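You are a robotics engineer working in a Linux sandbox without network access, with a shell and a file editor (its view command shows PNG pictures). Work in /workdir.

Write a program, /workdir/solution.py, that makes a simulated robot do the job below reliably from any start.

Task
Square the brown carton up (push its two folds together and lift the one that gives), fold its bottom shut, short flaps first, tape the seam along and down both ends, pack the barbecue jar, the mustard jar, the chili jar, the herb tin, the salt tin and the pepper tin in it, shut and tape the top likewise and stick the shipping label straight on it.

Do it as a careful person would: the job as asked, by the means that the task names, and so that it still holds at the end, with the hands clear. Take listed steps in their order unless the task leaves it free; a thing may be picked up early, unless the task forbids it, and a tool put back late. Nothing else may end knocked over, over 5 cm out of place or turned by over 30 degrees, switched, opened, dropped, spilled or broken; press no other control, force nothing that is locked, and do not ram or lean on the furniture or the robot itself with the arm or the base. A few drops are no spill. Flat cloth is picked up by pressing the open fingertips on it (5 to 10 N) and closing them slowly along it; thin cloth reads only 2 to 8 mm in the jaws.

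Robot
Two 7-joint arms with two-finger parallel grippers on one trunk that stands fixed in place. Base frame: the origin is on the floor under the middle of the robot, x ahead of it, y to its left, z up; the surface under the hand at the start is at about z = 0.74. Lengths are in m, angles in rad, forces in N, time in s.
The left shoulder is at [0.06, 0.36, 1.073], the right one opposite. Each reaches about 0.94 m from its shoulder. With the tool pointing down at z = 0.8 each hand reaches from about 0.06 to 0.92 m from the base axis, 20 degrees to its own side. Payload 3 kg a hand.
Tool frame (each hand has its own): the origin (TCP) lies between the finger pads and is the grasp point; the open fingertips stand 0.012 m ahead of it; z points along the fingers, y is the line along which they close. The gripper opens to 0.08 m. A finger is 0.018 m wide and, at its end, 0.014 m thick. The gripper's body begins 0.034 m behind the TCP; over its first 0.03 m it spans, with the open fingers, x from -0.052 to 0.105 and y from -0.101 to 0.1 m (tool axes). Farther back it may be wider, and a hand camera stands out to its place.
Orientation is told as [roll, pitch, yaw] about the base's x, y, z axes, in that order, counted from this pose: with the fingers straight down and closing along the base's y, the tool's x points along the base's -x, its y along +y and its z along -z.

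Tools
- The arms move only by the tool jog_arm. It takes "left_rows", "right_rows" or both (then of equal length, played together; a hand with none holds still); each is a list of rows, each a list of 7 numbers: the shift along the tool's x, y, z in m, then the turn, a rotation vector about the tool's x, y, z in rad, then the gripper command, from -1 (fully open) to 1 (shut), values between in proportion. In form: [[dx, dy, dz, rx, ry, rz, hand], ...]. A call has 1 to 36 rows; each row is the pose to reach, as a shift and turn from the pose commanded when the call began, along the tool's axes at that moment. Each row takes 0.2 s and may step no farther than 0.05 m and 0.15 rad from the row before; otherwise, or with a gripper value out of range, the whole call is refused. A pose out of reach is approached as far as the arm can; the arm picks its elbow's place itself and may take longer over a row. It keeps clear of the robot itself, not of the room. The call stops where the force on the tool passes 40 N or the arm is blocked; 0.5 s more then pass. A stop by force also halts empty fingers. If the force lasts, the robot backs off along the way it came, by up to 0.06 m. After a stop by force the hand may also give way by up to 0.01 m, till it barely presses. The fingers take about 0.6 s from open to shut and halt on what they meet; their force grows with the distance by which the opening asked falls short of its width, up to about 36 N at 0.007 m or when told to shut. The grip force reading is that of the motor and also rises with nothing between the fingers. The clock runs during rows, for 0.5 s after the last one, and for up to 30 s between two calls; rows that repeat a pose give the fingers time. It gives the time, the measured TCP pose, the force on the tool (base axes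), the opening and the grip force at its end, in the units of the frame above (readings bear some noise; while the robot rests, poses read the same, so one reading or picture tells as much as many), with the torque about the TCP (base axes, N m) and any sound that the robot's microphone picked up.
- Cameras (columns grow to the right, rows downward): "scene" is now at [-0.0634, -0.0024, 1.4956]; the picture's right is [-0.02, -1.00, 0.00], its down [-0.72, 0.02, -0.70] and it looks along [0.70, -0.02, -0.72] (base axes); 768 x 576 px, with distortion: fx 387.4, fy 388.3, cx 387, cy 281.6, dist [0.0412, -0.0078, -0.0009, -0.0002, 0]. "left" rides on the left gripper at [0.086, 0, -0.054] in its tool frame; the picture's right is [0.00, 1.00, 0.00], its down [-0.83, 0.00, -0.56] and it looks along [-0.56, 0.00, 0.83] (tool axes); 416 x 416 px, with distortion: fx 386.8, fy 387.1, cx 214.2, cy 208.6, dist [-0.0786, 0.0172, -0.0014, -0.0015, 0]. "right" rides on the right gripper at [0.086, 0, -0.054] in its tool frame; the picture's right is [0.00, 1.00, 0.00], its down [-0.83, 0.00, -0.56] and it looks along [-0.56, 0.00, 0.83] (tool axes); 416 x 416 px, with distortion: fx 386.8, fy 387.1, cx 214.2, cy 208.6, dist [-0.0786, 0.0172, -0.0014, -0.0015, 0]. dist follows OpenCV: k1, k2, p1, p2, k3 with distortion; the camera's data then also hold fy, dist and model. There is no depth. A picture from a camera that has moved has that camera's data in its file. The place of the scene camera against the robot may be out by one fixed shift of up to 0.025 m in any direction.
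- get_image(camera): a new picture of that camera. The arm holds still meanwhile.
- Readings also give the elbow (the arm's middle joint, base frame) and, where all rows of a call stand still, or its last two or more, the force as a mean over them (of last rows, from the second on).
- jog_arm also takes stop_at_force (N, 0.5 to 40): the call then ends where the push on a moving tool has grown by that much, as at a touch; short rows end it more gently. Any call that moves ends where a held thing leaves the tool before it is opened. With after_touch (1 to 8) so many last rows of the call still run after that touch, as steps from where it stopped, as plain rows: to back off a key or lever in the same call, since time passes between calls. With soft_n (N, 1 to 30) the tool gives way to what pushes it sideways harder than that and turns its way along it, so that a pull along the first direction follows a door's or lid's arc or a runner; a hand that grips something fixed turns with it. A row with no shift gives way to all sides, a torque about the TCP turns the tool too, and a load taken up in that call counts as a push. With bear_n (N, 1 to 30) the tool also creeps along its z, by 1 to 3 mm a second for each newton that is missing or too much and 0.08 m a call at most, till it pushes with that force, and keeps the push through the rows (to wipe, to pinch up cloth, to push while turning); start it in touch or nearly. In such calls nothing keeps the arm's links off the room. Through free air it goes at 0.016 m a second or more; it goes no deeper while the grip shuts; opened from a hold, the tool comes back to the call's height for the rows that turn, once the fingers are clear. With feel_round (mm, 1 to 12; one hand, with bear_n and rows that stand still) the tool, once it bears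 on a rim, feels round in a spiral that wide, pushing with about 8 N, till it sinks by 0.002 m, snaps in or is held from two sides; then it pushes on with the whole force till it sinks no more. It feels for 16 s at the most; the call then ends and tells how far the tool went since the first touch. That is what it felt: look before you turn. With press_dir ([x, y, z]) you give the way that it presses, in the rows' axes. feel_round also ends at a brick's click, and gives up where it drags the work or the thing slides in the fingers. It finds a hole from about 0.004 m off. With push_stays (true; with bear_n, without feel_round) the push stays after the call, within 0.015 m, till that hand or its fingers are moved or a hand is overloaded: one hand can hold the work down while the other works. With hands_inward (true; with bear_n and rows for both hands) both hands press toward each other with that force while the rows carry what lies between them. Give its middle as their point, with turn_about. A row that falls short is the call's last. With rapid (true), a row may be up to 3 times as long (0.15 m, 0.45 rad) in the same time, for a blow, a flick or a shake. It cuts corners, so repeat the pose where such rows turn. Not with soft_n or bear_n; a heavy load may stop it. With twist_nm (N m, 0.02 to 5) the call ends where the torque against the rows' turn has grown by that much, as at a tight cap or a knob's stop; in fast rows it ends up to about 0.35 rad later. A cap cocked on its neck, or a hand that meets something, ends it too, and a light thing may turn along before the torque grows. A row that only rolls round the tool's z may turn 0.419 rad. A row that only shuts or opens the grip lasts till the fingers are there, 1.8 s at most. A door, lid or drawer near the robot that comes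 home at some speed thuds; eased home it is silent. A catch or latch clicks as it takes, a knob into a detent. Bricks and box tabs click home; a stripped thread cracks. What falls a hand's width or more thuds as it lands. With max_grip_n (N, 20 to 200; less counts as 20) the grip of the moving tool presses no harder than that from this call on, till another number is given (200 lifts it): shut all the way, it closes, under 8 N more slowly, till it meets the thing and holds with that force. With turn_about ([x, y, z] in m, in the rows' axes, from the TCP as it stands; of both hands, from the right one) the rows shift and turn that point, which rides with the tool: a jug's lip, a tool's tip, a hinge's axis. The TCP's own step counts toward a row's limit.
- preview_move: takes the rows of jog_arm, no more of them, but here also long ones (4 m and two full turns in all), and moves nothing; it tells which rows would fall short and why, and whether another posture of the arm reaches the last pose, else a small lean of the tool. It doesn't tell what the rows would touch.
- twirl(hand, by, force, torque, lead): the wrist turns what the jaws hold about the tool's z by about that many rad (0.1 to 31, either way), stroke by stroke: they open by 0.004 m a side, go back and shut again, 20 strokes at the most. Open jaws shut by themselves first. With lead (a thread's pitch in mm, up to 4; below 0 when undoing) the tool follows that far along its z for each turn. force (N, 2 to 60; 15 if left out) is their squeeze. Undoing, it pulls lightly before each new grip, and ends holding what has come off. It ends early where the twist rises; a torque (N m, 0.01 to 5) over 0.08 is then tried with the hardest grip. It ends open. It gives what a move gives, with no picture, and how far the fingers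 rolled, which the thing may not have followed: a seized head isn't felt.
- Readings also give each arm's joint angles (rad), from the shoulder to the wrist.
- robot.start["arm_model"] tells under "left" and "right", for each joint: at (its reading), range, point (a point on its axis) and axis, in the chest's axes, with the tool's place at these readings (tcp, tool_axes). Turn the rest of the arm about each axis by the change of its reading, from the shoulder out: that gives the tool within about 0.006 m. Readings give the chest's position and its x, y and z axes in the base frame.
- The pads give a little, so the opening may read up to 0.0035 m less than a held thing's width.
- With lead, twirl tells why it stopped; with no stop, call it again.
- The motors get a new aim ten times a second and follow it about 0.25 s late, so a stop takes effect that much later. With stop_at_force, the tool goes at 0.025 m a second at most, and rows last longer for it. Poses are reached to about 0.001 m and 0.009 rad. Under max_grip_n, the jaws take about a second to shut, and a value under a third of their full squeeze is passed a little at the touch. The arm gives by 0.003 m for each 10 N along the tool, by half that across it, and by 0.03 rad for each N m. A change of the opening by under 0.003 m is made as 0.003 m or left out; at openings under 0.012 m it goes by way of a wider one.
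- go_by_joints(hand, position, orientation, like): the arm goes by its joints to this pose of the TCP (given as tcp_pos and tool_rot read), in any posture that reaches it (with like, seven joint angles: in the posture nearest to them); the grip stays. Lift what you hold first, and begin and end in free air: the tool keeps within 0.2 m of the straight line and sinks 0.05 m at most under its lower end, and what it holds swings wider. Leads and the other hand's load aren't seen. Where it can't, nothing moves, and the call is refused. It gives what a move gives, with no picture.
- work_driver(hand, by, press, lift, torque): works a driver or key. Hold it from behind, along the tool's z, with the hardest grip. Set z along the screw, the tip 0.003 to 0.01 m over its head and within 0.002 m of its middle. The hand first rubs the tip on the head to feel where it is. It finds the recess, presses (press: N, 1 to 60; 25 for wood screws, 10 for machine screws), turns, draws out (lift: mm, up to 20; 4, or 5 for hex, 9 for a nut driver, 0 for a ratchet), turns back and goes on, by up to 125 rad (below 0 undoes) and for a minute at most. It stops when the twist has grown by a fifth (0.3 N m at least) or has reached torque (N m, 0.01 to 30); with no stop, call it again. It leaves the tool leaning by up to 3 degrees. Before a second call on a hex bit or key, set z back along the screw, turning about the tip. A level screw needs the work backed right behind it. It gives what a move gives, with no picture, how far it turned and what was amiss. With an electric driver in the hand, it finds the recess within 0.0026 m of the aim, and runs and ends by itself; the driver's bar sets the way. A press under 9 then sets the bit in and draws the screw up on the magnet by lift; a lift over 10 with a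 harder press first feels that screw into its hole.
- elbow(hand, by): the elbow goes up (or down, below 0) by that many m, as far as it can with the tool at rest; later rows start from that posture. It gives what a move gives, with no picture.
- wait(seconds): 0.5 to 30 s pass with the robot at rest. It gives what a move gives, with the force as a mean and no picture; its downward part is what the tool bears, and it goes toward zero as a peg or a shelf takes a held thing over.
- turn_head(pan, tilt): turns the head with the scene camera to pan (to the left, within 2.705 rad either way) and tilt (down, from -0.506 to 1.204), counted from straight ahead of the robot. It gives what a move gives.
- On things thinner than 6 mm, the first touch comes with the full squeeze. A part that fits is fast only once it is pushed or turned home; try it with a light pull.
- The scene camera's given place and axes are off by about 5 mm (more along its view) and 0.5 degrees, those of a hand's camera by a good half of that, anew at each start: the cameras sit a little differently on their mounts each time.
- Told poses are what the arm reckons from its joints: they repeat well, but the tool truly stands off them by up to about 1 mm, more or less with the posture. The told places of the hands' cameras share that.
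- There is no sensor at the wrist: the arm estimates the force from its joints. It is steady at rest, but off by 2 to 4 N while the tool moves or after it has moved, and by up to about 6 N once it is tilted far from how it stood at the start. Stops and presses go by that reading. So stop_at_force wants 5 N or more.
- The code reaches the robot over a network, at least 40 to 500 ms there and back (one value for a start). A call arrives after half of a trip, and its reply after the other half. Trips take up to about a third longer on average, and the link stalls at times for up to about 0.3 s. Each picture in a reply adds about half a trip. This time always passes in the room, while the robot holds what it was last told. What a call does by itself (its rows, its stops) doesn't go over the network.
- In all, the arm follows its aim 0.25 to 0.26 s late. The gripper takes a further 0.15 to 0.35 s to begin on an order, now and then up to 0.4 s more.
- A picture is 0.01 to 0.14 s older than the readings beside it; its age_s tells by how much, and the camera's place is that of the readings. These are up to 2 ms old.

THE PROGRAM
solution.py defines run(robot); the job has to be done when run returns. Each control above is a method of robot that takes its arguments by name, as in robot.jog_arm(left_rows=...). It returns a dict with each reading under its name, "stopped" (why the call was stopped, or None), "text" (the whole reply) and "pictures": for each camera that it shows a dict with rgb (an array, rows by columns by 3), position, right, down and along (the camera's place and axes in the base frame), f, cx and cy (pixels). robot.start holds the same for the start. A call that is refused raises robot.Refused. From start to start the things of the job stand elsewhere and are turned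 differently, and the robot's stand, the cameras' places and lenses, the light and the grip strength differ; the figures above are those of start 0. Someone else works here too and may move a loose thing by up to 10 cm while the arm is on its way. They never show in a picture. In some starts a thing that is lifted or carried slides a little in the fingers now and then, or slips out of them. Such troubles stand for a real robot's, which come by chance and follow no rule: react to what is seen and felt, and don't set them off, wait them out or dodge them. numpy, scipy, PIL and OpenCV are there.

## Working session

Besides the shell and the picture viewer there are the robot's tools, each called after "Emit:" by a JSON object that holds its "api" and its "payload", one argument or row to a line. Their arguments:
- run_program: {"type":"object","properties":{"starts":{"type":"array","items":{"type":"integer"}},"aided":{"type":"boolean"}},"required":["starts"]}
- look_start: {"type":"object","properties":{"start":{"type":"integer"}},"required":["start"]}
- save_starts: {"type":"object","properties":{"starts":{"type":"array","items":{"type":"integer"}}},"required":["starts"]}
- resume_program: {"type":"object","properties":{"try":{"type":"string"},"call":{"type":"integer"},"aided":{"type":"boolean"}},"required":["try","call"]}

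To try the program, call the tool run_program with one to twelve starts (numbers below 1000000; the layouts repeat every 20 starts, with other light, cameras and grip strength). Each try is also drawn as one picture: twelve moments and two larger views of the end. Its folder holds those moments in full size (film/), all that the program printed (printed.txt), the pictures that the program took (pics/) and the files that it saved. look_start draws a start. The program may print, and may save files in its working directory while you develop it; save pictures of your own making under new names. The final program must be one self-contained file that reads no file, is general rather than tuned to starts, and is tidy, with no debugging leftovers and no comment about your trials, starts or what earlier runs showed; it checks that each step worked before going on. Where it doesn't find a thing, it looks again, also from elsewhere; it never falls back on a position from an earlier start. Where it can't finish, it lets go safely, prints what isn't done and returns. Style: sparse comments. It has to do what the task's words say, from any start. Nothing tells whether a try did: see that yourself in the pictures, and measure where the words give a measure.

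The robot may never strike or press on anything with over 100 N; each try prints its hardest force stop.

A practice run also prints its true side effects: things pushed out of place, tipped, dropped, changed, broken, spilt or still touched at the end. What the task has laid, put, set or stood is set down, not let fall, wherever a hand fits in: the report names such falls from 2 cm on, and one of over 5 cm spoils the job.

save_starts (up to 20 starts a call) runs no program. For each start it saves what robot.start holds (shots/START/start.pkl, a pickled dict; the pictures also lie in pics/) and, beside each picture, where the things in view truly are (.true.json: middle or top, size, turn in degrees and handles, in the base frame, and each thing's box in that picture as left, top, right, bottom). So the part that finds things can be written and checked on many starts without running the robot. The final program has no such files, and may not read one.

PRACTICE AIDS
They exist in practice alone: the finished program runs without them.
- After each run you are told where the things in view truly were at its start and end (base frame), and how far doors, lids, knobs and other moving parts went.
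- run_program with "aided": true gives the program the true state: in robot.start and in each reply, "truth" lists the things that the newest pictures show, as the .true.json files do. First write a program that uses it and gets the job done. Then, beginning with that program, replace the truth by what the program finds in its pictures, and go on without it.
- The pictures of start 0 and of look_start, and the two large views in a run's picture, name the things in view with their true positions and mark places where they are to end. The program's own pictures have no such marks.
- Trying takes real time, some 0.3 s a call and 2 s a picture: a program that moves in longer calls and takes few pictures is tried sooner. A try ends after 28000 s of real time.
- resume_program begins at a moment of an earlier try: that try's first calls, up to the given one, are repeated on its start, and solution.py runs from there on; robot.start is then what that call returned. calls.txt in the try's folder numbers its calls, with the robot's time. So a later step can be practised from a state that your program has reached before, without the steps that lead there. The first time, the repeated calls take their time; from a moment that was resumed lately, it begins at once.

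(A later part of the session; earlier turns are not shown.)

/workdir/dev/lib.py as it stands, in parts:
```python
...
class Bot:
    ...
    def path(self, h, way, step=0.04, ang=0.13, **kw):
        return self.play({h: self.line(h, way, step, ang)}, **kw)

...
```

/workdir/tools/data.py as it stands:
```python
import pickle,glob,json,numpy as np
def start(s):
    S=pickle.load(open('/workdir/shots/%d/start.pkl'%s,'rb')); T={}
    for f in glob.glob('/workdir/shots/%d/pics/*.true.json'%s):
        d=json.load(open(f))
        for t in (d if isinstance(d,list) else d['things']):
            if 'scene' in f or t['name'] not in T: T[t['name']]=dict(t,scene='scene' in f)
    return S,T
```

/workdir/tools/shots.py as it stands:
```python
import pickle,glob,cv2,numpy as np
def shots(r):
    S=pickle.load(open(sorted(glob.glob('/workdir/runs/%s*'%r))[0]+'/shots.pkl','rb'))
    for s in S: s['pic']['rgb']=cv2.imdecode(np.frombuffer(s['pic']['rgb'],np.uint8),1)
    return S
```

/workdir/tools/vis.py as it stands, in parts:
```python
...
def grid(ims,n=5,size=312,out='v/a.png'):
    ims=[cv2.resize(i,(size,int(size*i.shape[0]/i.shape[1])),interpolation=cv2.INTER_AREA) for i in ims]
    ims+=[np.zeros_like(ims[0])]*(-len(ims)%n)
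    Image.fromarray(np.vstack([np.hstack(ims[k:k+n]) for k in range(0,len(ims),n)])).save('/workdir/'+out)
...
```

Emit:
{"api": "resume_program", "payload": {
  "try": "066_start17",
  "call": 471,
  "aided": true
}}

```text
start 17: the program ran to its end; ended at 902 s after 54 calls; force stops 0; side effects: none; picture: runs/067_start17/film.png
truly, at the start (base frame, m): brown carton middle [0.473, 0.074, 0.742], turned -98.0 degrees; barbecue jar middle [0.317, 0.351, 0.777], turned 178.0 degrees; brown carton inside top [0.429, 0.08, 0.828], turned -98.0 degrees; mustard jar middle [0.712, 0.281, 0.777], turned 137.0 degrees; chili jar middle [0.403, 0.285, 0.777], turned -18.0 degrees; herb tin middle [0.479, 0.374, 0.769], turned 121.0 degrees; salt tin middle [0.589, 0.377, 0.769], turned 112.0 degrees; pepper tin middle [0.516, 0.26, 0.769], turned -6.0 degrees; shipping label middle [0.524, -0.514, 0.815], turned -52.0 degrees; brown carton back bottom flap middle [0.357, -0.082, 0.752], turned to 0.0 degrees (shut 90.0, open 0.0); brown carton back wall middle [0.45, -0.094, 0.752], turned to 178.0 degrees (shut 90.0, open 0.0); brown carton back top flap middle [0.543, -0.107, 0.752], turned to 0.0 degrees (shut 90.0, open 0.0); brown carton front bottom flap middle [0.38, 0.087, 0.742], turned to 0.0 degrees (shut 90.0, open 0.0); brown carton left bottom flap middle [0.389, 0.121, 0.749], turned to 0.0 degrees (shut 90.0, open 0.0); brown carton left wall middle [0.478, 0.109, 0.749], turned to 2.0 degrees (shut 90.0, open 0.0); brown carton front top flap middle [0.566, 0.061, 0.742], turned to 0.0 degrees (shut 90.0, open 0.0)
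truly, at the end (base frame, m): brown carton middle [0.448, 0.06, 0.792], turned 32.0 degrees; salt tin middle [0.577, 0.003, 0.776], turned 104.0 degrees; pepper tin middle [0.515, -0.035, 0.772], turned -13.0 degrees; shipping label middle [0.524, -0.514, 0.815], turned -52.0 degrees; brown carton front top flap middle [0.463, 0.035, 0.874], turned to 43.9 degrees (shut 90.0, open 0.0); brown carton back top flap middle [0.529, -0.059, 0.875], turned to 43.2 degrees (shut 90.0, open 0.0); brown carton back wall middle [0.544, -0.084, 0.792], turned to 92.3 degrees (shut 90.0, open 0.0); brown carton right top flap middle [0.564, 0.028, 0.84], turned to 88.7 degrees (shut 90.0, open 0.0); brown carton left top flap middle [0.428, -0.052, 0.84], turned to 88.7 degrees (shut 90.0, open 0.0); red tape gun middle [0.569, -0.284, 0.769], turned 5.0 degrees; brown carton right wall middle [0.6, 0.052, 0.792], turned to 87.7 degrees (shut 90.0, open 0.0); brown carton left wall middle [0.392, -0.076, 0.792], turned to 87.7 degrees (shut 90.0, open 0.0); leaflet middle [0.842, -0.052, 0.873], turned -91.0 degrees; brown carton right bottom flap middle [0.564, 0.028, 0.745], turned to 89.7 degrees (shut 90.0, open 0.0); label feeder middle [0.545, -0.498, 0.777], turned -52.0 degrees
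truly, parts that move: brown carton back bottom flap turns from 90 (shut) to 0 (open) degrees: 0 at the start, -109.2 to 90.3 on the way, 90 at the end; brown carton back wall turns from 90 (shut) to 0 (open) degrees: 178 at the start, 47.7 to 178 on the way, 92.3 at the end; brown carton back top flap turns from 90 (shut) to 0 (open) degrees: 0 at the start, -109.8 to 87.8 on the way, 43.2 at the end; brown carton front bottom flap turns from 90 (shut) to 0 (open) degrees: 0 at the start, -110.9 to 90.3 on the way, 90 at the end; brown carton left bottom flap turns from 90 (shut) to 0 (open) degrees: 0 at the start, -0.3 to 108 on the way, 89.7 at the end; brown carton left wall turns from 90 (shut) to 0 (open) degrees: 2 at the start, 2 to 132.3 on the way, 87.7 at the end; brown carton front top flap turns from 90 (shut) to 0 (open) degrees: 0 at the start, -111.8 to 89.2 on the way, 43.9 at the end; brown carton left top flap turns from 90 (shut) to 0 (open) degrees: 0 at the start, -121.5 to 101.4 on the way, 88.7 at the end
END fold the top shut
```

```bash
cd /workdir; grep -E "PEEK|fold_long|see box" runs/067_start17/log.txt | sed 's/  */ /g; s/q\[[^]]*\]//g; s/\([ \[-]\)0\./\1./g; s/ [0-9.]* [^ ]*>fold_long//; s/w0\.0[0-9]*//g' | cut -c1-170 | tail -24
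```

```text
 see box [ .51 -.007 30.364] S0.88 .88 err 4 mm .4 deg [-60. -59. 54. 58.] | btf=-59.3 bw=92.3 ftf=-60.3 ltf=53 rtf=52.3 rw=87.7
 490:1296 | l [.426 .142 1.061] F[0 0 0]   | r [ .592 -.157 1.062] F[ 0 1 -1]  
 491:1296 | l [.487 .082 .947] F[ 0 2 -1]   | r [ .605 -.217 .938] F[1 0 0]  
 492:1296 | l [.486 .033 .947] F[0 2 0]   | r [ .606 -.172 .939] F[0 0 0]  
 493:1297 | l [.487 .033 .907] F[0 1 1]   | r [ .606 -.172 .868] F[ 1 -1 0]  
 494:1298 | l [.489 .034 .849] F[4 4 5]  
 PEEK held ([.506, -.009, .748], 30.0) btf=-59.3 bw=92.3 ftf=-60.3 ltf=86.5 rtf=95.1 rw=87.7 | btf=-59.3 bw=92.3 ftf=-60.3 ltf=86.5 rtf=95.1 rw=87.7
 497:1299 | r [ .583 -.133 .893] F[ 1 -1 -1]  
 PEEK 0 ([.506, -.009, .748], 30.0) btf=-38.8 bw=92.3 ftf=-60.3 ltf=86.7 rtf=95.4 rw=87.7 | btf=-38.8 bw=92.3 ftf=-60.3 ltf=86.7 rtf=95.4 rw=87.7
 500:1299 | r [ .568 -.106 .912] F[ 2 -2 0]  
 PEEK 5 ([.506, -.009, .748], 30.0) btf=-12.1 bw=92.3 ftf=-60.3 ltf=86.8 rtf=95.7 rw=87.7 | btf=-12.2 bw=92.3 ftf=-60.3 ltf=86.8 rtf=95.7 rw=87.7
 503:1299 | r [ .551 -.079 .912] F[ 1 -2 1]  
 PEEK 10 ([.506, -.009, .748], 30.0) btf=16.7 bw=92.3 ftf=-60.3 ltf=86.8 rtf=95.7 rw=87.7 | btf=16.7 bw=92.3 ftf=-60.3 ltf=86.8 rtf=95.7 rw=87.7
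 506:1299 | r [ .538 -.056 .893] F[ 2 -1 3]  
 PEEK 15 ([.506, -.009, .748], 30.0) btf=45.1 bw=92.3 ftf=-60.3 ltf=86.8 rtf=95.7 rw=87.7 | btf=45.1 bw=92.3 ftf=-60.3 ltf=86.8 rtf=95.7 rw=87.7
 509:1299 | r [ .532 -.045 .875] F[ 2 -6 5]  
 PEEK 20 ([.506, -.009, .748], 30.0) btf=70.6 bw=92.3 ftf=-60.9 ltf=87.9 rtf=96.7 rw=87.7 | btf=70.6 bw=92.3 ftf=-60.9 ltf=87.9 rtf=96.7 rw=87.7
 512:1299 | r [ .529 -.041 .862] F[ 2 -4 6]  
 PEEK 25 ([.506, -.009, .748], 30.0) btf=86.9 bw=92.3 ftf=-61.8 rtf=98.2 rw=87.7 | btf=86.9 bw=92.3 ftf=-61.8 rtf=98.2 rw=87.7
 515:1300 | l [.413 .157 .866] F[0 2 0]  
 516:1301 | l [.491 .024 .861] F[0 6 4]  
 517:1302 | l [.491 .024 .86 ] F[0 5 3]   | r [ .528 -.039 .862] F[ 1 -1 5]  
 518:1303 | l [.469 .061 .906] F[ 2 1 -1]   | r [ .55 -.077 .908] F[1 1 1]  
 see box [ .497 -.011 31.66 ] S0.82 .82 [44. 43. 90. 90.] | btf=43.2 bw=92.3 ftf=43.9 lw=87.7 rw=87.7
```

```bash
cd /workdir && for r in 067_start17 066_start17 066_start15 066_start19 066_start18 066_start9; do grep -E "fold_long:(1298|1306) " runs/$r/log.txt | sed 's/  */ /g; s/q\[[^]]*\]//g; s/.*| l//' | tr '\n' ' '; echo; done; cat > /tmp/t4.py <<'E'
import sys; sys.path.insert(0,'/workdir/tools')
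from vis import *
S=shots('067_start17'); k=[i for i,s in enumerate(S) if s['call'] in (495,496,507,508)]
ims=[]
for i in k:
    im=np.asarray(S[i]['pic']['rgb'])
    ims.append(cv2.resize(im[210:390,300:480],(416,416),interpolation=cv2.INTER_CUBIC) if S[i]['cam']=='scene' else im)
grid(ims,4,390)
E
python3 /tmp/t4.py
```

```text
 [0.489 0.034 0.849] F[4 4 5] w0.0778  
 [0.483 0.034 0.933] F[0 1 5] w0.0798   [0.489 0.034 0.849] F[4 6 6] w0.0778   [0.448 0.091 0.849] F[3 5 5] w0.0781  
 [0.479 0.061 0.933] F[-2 1 5] w0.0799   [0.486 0.061 0.849] F[5 3 5] w0.0785  
 [0.537 0.01 0.933] F[0 2 7] w0.0799   [0.543 0.014 0.85 ] F[5 2 5] w0.0786  
 [0.48 0.059 0.933] F[-1 -1 3] w0.0799   [0.478 0.059 0.849] F[4 1 4] w0.0791  
 [ 0.475 -0.013 0.933] F[-2 0 4] w0.0799   [ 0.481 -0.013 0.85 ] F[1 3 4] w0.0781  
```

View /workdir/v/a.png

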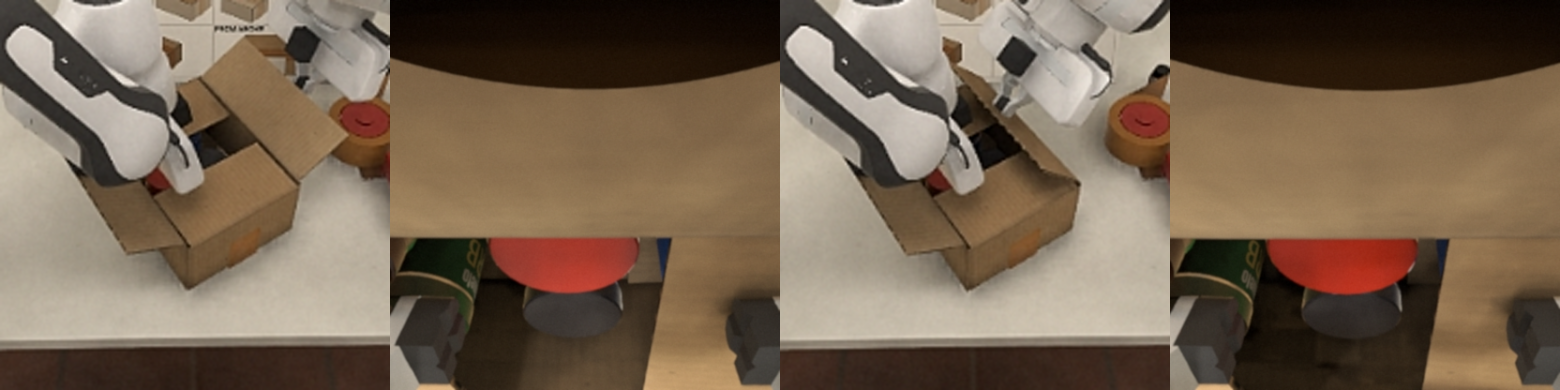

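```bash
cd /workdir && wc -l src/*.py && cat src/00_base.py src/10_bot.py src/20_poses.py
```

```text
  109 src/00_base.py
  206 src/10_bot.py
  102 src/20_poses.py
  176 src/28_view.py
   52 src/29_shapes.py
   94 src/30_eyes.py
   97 src/35_tape.py
  677 src/40_job.py
    9 src/90_run.py
  151 src/99_dev.py
 1673 total
"""Erects, tapes, packs, shuts and labels a carton with two arms."""
import math
from functools import partial

import cv2
import numpy as np
from scipy.spatial.transform import Rotation, Slerp

HANDS = ("left", "right")
X, Y, Z = np.eye(3)
OUTWARD = {"left": Y, "right": -Y}
ELBOW = 0.2  # third joint of the plain posture
TOOL_DOWN = np.diag([-1.0, 1.0, -1.0])
OPEN, SHUT = 0.08, 0.0
TIP, PAD = 0.011, 0.009  # TCP to the finger's end; half a finger's width
HAND_POINTS = np.array([(x, y * s, z) for s in (1, -1) for x, y, z in (
    *((x, y, z) for x in (-0.01, 0.01) for y, z in ((0.038, 0.011), (0.052, 0.011), (0.064, -0.018))),
    *((x, y, -0.035) for x in (-0.025, 0.025) for y in (0.04, 0.07, 0.1)),
    (-0.052, 0.016, -0.045), (0.074, 0.02, -0.05), (0.108, 0.02, -0.05))])

TABLE = 0.74
CARD, FLAP, WALL = 0.0037, 0.083, 0.101
HALF_L, HALF_W = 0.12, 0.085  # the carton's inside
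FOLD = HALF_L + HALF_W
UPRIGHT, UPTURNED = 0.1052, 0.1897  # height of the shut end that faces up
ITEMS = {"barbecue jar": 0.074, "mustard jar": 0.074, "chili jar": 0.074,
         "herb tin": 0.058, "salt tin": 0.058, "pepper tin": 0.058}
STANDING, FLARED, OPENED = (0, 0, 0, 0), (-60, -60, 0, 0), (-60, -60, -67, -67)  # degrees inward: long, then short flaps
TUCKED, FOLDED, CLOSED = (-60, -60, 64, 64), (44, 44, 90, 90), (90, 90, 90, 90)
ROLLER, ROLLER_R = np.array([-0.1745, -0.034, 0.0]), 0.012  # from the grasp, which lies close to the gun's heavy head
GUN_MID, GUN_LEAN = 0.029, 15  # leaning pads span more of the handle
LABEL_L, LABEL_W, FEEDER = 0.114, 0.076, 0.075


class Trouble(Exception):
    pass


def vec(*a):
    return np.array(a, float)


def norm(v):
    return float(np.linalg.norm(v))


def unit(v):
    return np.asarray(v, float) / norm(v)


def sin(deg):
    return math.sin(math.radians(deg))


def cos(deg):
    return math.cos(math.radians(deg))


def turn(axis, deg):
    return Rotation.from_rotvec(unit(axis) * math.radians(deg)).as_matrix()


def rotvec(R):
    return Rotation.from_matrix(R).as_rotvec()


def axes(z, x):
    z = unit(z)
    x = unit(x - (x @ z) * z)
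    return np.column_stack([x, np.cross(z, x), z])


def down(yaw=0.0):
    return turn(Z, yaw) @ TOOL_DOWN


def blend(keys, steps):
    """Tuples between the keys, no farther apart than steps; the first key is left out."""
    out = []
    for a, b in zip(keys, keys[1:]):
        a, b = np.array(a, float), np.array(b, float)
        n = max(1, math.ceil(np.max(np.abs(b - a) / steps) - 1e-6))
        out += [a + (b - a) * k / n for k in range(1, n + 1)]
    return out


class Place:
    """A frame over the table: d ahead along the heading (degrees), side to its left, z from the height top."""

    def __init__(self, x, y, heading=0.0, top=0.0, flaps=None):
        self.x, self.y, self.heading, self.top, self.flaps = float(x), float(y), float(heading), top, flaps
        self.xy = vec(x, y)
        self.d, self.side = vec(cos(heading), sin(heading), 0), vec(-sin(heading), cos(heading), 0)

    def at(self, s=0.0, l=0.0, z=0.0):
        return vec(self.x, self.y, TABLE + self.top + z) + s * self.d + l * self.side

    def world(self, points):
        return self.at() + points @ np.array([self.d, self.side, Z])

    def local(self, p):
        q = np.asarray(p, float)[..., :2] - (self.x, self.y)
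        return q @ self.d[:2], q @ self.side[:2]

    def key(self):
        return self.x, self.y, self.heading

    def gap(self, other):
        return math.hypot(self.x - other.x, self.y - other.y)


class Arm:
    """Kinematics of one arm, in the base frame."""

    def __init__(self, start, hand):
        m = start["arm_model"][hand]
        chest, C = np.array(start["chest position"]), np.array(start["chest axes"]).T
        self.at, self.range = np.array(m["at"]), np.array(m["range"])
        self.point = np.array(m["point"]) @ C.T + chest
        self.axis = np.array([unit(C @ a) for a in m["axis"]])
        self.tcp = C @ m["tcp"] + chest
        self.tool = Rotation.from_matrix(C @ np.array(m["tool_axes"]).T).as_matrix()
        self.cross = [np.cross(np.eye(3), a) for a in self.axis]

    def chain(self, q):
        R, t, points, lines = np.eye(3), np.zeros(3), [], []
        for p, a, K, d in zip(self.point, self.axis, self.cross, q - self.at):
            points.append(R @ p + t)
            lines.append(R @ a)
            S = np.eye(3) + math.sin(d) * K + (1 - math.cos(d)) * K @ K
            R, t = R @ S, R @ (p - S @ p) + t
        return R @ self.tcp + t, R @ self.tool, np.array(points), np.array(lines)

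    def solve(self, p, R, q, rounds=40):
        """Joints for a pose, near q; the third one, which sets the elbow's place, stays as it is."""
        q = np.array(q, float)
        lo, hi = self.range.T + [[0.03], [-0.03]]
        lo[3] = 0.5  # a stretched elbow is singular
        for _ in range(rounds):
            pc, Rc, points, lines = self.chain(q)
            e = np.r_[p - pc, 0.3 * rotvec(R @ Rc.T)]
            if norm(e) < 3e-4:
                break
            J = np.vstack([np.cross(lines, pc - points).T, 0.3 * lines.T])
            W = np.clip(np.minimum(q - lo, hi - q) / 0.4, 0.02, 1) * (np.arange(7) != 2)
            dq = W * (J.T @ np.linalg.solve((J * W) @ J.T + 1e-4 * np.eye(6), e))
            q = np.clip(q + dq * min(1, 0.3 / max(np.abs(dq).max(), 1e-9)), lo, hi)
        return q, norm(e)

    def margin(self, q):
        return np.min(np.minimum(q - self.range[:, 0], self.range[:, 1] - q))

    def unwind(self, q, elbow=ELBOW):
        """Postures of the same tool pose, from q on until the third joint is at elbow."""
        p, R = self.chain(q)[:2]
        way = [q]
        for third in np.linspace(q[2], elbow, math.ceil(abs(q[2] - elbow) / 0.1) + 1)[1:]:
            q, error = self.solve(p, R, q + vec(-1, 0, 1, 0, 0, 0, 0) * (third - q[2]), 15)
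            if error > 0.002 or self.margin(q) < min(0.15, self.margin(way[0]) - 0.02):
                break
            way.append(q)
        return way

    def posture(self, p, R, elbow=ELBOW):
        def cost(q, e):
            return 100 * e + 0.3 * abs(q[4]) + 3 * max(0, 0.4 - self.margin(q))
        seeds = ((0, 0), (0, -2.2), (0, 1.6), (1.2, 0.6), (1.2, -1.8), (-1.2, 0.6), (-1.2, -1.8), (2.3, -1), (2.3, 1))
        return min((self.solve(p, R, [0.1, 0.2, elbow, 2.1, q5, 1.1, q7]) for q5, q7 in seeds), key=lambda r: cost(*r))[0]


class Bot:
    """Moves the hands through base-frame poses (position, axes, opening); a missing part stays as it is."""

    def __init__(self, robot):
        self.robot, self.last = robot, robot.start
        self.arm = {h: Arm(robot.start, h) for h in HANDS}
        self.p, self.R, self.w = {}, {}, {h: self.width(h) for h in HANDS}
        self.sounds = ""
        self.sync(*HANDS)

    def call(self, name, **kw):
        reply = getattr(self.robot, name)(**kw)
        if "left_tcp_pos" in reply:
            self.last = reply
        self.sounds += "".join(line for line in reply["text"].splitlines() if "heard" in line)
        return reply

    def heard(self, sound):
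        found, self.sounds = sound in self.sounds, ""
        return found

    def pos(self, h):
        return np.array(self.last[h + "_tcp_pos"], float)

    def rot(self, h):
        return Rotation.from_euler("xyz", self.last[h + "_tool_rot"]).as_matrix() @ TOOL_DOWN

    def joints(self, h):
        return np.array(self.last[h + "_joint angles"], float)

    def force(self, h):
        return np.array(self.last[h + "_contact_force"], float)

    def width(self, h):
        return self.last[h + "_grip_width"]

    def sync(self, *hands):
        for h in hands:
            self.p[h], self.R[h] = self.pos(h), self.rot(h)

    def wait(self, seconds):
        self.call("wait", seconds=seconds)

    def play(self, paths, may_stop=False, **kw):
        """Runs one pose a row; tells whether the move was stopped."""
        n = max(map(len, paths.values()))
        paths = {h: list(path) + [path[-1]] * (n - len(path)) for h, path in paths.items()}
        for i in range(0, n, 36):
            rows = {h + "_rows": [[*(self.R[h].T @ (p - self.p[h])).tolist(), *rotvec(self.R[h].T @ R).tolist(),
                                   float(np.clip(1 - 2 * w / OPEN, -1, 1))] for p, R, w in path[i:i + 36]]
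                    for h, path in paths.items()}
            reply = self.call("jog_arm", **rows, **kw)
            for h, path in paths.items():
                self.p[h], self.R[h], self.w[h] = path[i:i + 36][-1]
            if reply["stopped"] or "out of reach" in reply["text"]:
                self.sync(*paths)
                if not may_stop:
                    raise Trouble("a move fell short (%s)" % (reply["stopped"] or "out of reach"))
                return True
        return False

    def line(self, h, way, step, angle):
        p0, R0, w0 = self.p[h], self.R[h], self.w[h]
        rows = []
        for pose in way if isinstance(way, list) else [way]:
            pose = pose if isinstance(pose, tuple) else (pose,)
            p, R, w = (new if new is not None else old for new, old in zip(pose + (None, None), (p0, R0, w0)))
            rv = rotvec(R0.T @ R)
            n = max(1, math.ceil(norm(p - p0) / step), math.ceil(norm(rv) / angle))
            rows += [(p0 + (p - p0) * k / n, R0 @ Rotation.from_rotvec(rv * k / n).as_matrix(), w) for k in range(1, n + 1)]
            p0, R0, w0 = p, R, w
        return rows

    def go(self, left=None, right=None, step=0.04, angle=0.13, **kw):
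        """Straight lines to a pose or through a list of poses."""
        ways = {h: way for h, way in zip(HANDS, (left, right)) if way is not None}
        return self.play({h: self.line(h, way, step, angle) for h, way in ways.items()}, **kw)

    def shift(self, left=None, right=None, **kw):
        return self.go(*(None if by is None else self.p[h] + by for h, by in zip(HANDS, (left, right))), **kw)

    def grip(self, left=None, right=None, **kw):
        return self.go(*(None if w is None else [(None, None, w)] * 2 for w in (left, right)), **kw)

    def rise(self, z, hands=HANDS):
        low = {h: np.r_[self.p[h][:2], z] for h in hands if self.p[h][2] < z - 0.005}
        if low:
            self.go(**low)

    def swing(self, h, p, R, w):
        """Rows on a straight line, turning the way the joints would."""
        arm = self.arm[h]
        q0, q1 = arm.unwind(self.joints(h))[-1], arm.posture(p, R)
        f = np.linspace(0, 1, 9)
        Rs = [self.R[h]] + [arm.chain(q0 + (q1 - q0) * s)[1] for s in f[1:-1]] + [R]
        stride = norm(p - self.p[h]) / 8 / 0.045
        cost = np.r_[0, np.cumsum([max(stride, norm(rotvec(a.T @ b)) / 0.14, 1e-3) for a, b in zip(Rs, Rs[1:])])]
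        t = np.minimum(np.linspace(0, cost[-1], math.ceil(cost[-1]) + 1)[1:], cost[-1])
        turns = Slerp(cost, Rotation.from_matrix(Rs))(t).as_matrix()
        return [(self.p[h] + (p - self.p[h]) * s, Rk, w) for s, Rk in zip(np.interp(t, cost, f), turns)]

    def travel(self, left=None, right=None):
        """Through free air to poses that may be turned a long way; the hands keep apart while they turn."""
        goals = {h: (*goal, self.w[h])[:3] for h, goal in zip(HANDS, (left, right)) if goal is not None}

        def spread(p):
            lack = max(0.0, 0.3 - (p["left"][1] - p["right"][1]))
            return {h: p[h] + OUTWARD[h] * lack / len(goals) for h in goals} if lack > 0.01 else None

        start, end = spread(self.p), spread({**self.p, **{h: goal[0] for h, goal in goals.items()}})
        if start:
            self.go(**start)
        self.play({h: self.swing(h, end[h] if end else p, R, w) for h, (p, R, w) in goals.items()})
        for h in goals:
            self.settle(h)
        self.sync(*goals)
        self.go(**goals)

    def by_joints(self, h, p, R, q):
        self.call("go_by_joints", hand=h, position=p.tolist(), like=q.tolist(),
                  orientation=Rotation.from_matrix(R @ TOOL_DOWN).as_euler("xyz").tolist())
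        self.sync(h)

    def settle(self, h, elbow=ELBOW, slack=4):
        """Brings an elbow that has drifted back, in short steps so that the tool stays put."""
        way, p, R = self.arm[h].unwind(self.joints(h), elbow), self.p[h], self.R[h]
        if len(way) > slack:
            for k in np.linspace(0, len(way) - 1, math.ceil((len(way) - 1) / 6) + 1)[1:]:
                self.by_joints(h, p, R, way[round(k)])

    def elbows_up(self):
        for h in HANDS:
            _, shoulder, _, elbow, wrist = self.arm[h].chain(self.joints(h))[2][:5]
            line = unit(wrist - shoulder)
            if unit(np.cross(line, elbow - shoulder)) @ unit(np.cross(line, Z)) < cos(25):
                self.call("elbow", hand=h, by=0.3)

    def repose(self, h, p, R, elbow=ELBOW):
        self.by_joints(h, p, R, self.arm[h].posture(p, R, elbow))

    def bear(self, h, force, stays=False):
        """Presses straight down from a touch."""
        self.play({h: [(self.p[h], self.R[h], self.w[h])] * 4}, bear_n=force,
                  press_dir=(self.R[h].T @ -Z).tolist(), push_stays=stays)
        self.sync(h)


def raised(pose, by):
    return (pose[0] + Z * by, *pose[1:])


def moved(pose, by):
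    return (pose[0] + by, *pose[1:])


def fingers(tips, inward, lean, w=SHUT):
    """Fingers down, the camera outward, the hand leaning outward; tips is the middle of their ends."""
    R = axes(inward * sin(lean) - Z * cos(lean), -inward)
    return tips - R[:, 2] * TIP, R, w


def on_flap(hinge, inward, deg, r, lean, inside=False):
    """Shut fingers r from the hinge of a flap that is folded deg inward."""
    along, outer = Z * cos(deg) + inward * sin(deg), Z * sin(deg) - inward * cos(deg)
    R = fingers(hinge, inward, lean)[1]
    corner = PAD * abs(R[:, 0] @ outer)
    if inside:
        tips = hinge + r * along - outer * corner
    elif deg >= -lean:
        tips = hinge + r * along + outer * (CARD + corner)
    else:  # the flap's edge rides on the fingers' side
        tips = hinge + FLAP * along + outer * CARD + R[:, 0] * PAD + R[:, 2] * (FLAP - r)
    return fingers(tips, inward, lean)


def hinges(box, kind):
    """Hinge and inward direction of the left hand's flap and of the right hand's."""
    if kind == "long":
        return [(box.at(0, s * HALF_W, -CARD), -s * box.side) for s in (1, -1)]
    return [(box.at(s * HALF_L, 0, -0.0072), -s * box.d) for s in (1, -1)]


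def flap_arc(hinge, keys, inside=False):
    return [on_flap(*hinge, *k, inside) for k in [keys[0]] + blend(keys, (6, 0.01, 6))]


def squaring(flat, deg, press=0.0, firm=1.0):
    """Both hands while the flat carton's walls stand at deg: the left one backs the fold that stays down."""
    u = -flat.side
    wall, out = u * cos(deg) + Z * sin(deg), u * sin(deg) - Z * cos(deg)
    squeeze = firm * np.interp(deg, [2, 6, 12, 25, 40, 80], [0.015, 0.015, 0.008, 0.004, 0.002, 0.0])
    fold = flat.at(0, FOLD - np.interp(deg, [2, 70], [0, 0.11]), CARD)

    lean = np.interp(deg, [42, 72], [0, 27])
    p, R, _ = fingers(fold + Z * (0.017 * sin(lean)), u, lean)
    p = p + R[:, 0] * PAD
    overlap = max((p + R @ corner - fold) @ out + CARD for corner in (vec(-PAD, 0, TIP), vec(-0.052, 0, -0.045)))
    left = p + u * (squeeze - (overlap / sin(deg) if deg > 50 else CARD * sin(deg))), R, 0.05

    lean = np.interp(deg, [20, 95], [8.6, 49])
    off = CARD * max(sin(lean), sin(deg - lean)) + 0.007 * max(0, sin(deg - lean - 90))
    p, R, _ = fingers(fold + u * (2 * HALF_L - squeeze) + wall * (2 * HALF_W - press), -u, -lean)
    return left, (p + R[:, 0] * (PAD + off) + R[:, 2] * np.interp(deg, [2, 20], [0.0045, 0.006]), R, 0.05)


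def pinching(middle, across, half, roll, tilt, w):
    """Level hands with their fingertips on opposite walls, wrists raised; across points from left to right."""
    poses = []
    for z in (across, -across):
        R = turn(across, roll) @ axes(z, Z) @ turn(Y, -tilt * cos(roll))
        poses.append((middle - z * (half + PAD * abs(sin(tilt * cos(roll)))) - R[:, 2] * TIP, R, w))
    return poses


def gun_pose(box, s, z, rise):
    """The gun with its roller at (s, z) over the seam and its handle rise degrees above the way back."""
    R = axes(box.side, Z * sin(rise) - box.d * cos(rise))
    return box.at(s, 0, z) - R @ ROLLER, R @ turn(Y, -GUN_LEAN), SHUT


def on_gun(gun, z, lean=GUN_LEAN):
    return gun.at(z=z), down(gun.heading) @ turn(Y, -lean)


def slot(name):
    """Jars stand in a row on the left, tins on the right; the middle ones come last."""
    k = list(ITEMS).index(name)
    return (-0.077, 0.077, 0.0)[k % 3], (0.044, -0.030)[k // 3]


def packing_lean(name):
    """Over the left row the hand leans so that its camera clears the flap."""
    return -20 if slot(name)[1] > 0 else 0


def packing(box, name, depth):
    """The hand sets an item down; at the ends it rolls inward to clear the wall, and the item rights itself."""
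    s, l = slot(name)
    roll = np.sign(s) * (12 if "jar" in name else 15)
    up = Z * cos(roll) - box.d * sin(roll)
    foot = box.at(s, l, (0.0072 if s else CARD) - box.top) + Z * 0.025 * abs(sin(roll))
    return foot + up * (ITEMS[name] - depth), axes(-up, box.side) @ turn(Y, -packing_lean(name))


def label_pose(p, heading, pitch, w):
    ahead = vec(cos(heading), sin(heading), 0)
    return p, axes(ahead * cos(pitch) - Z * sin(pitch), np.cross(Z, ahead)), w
```

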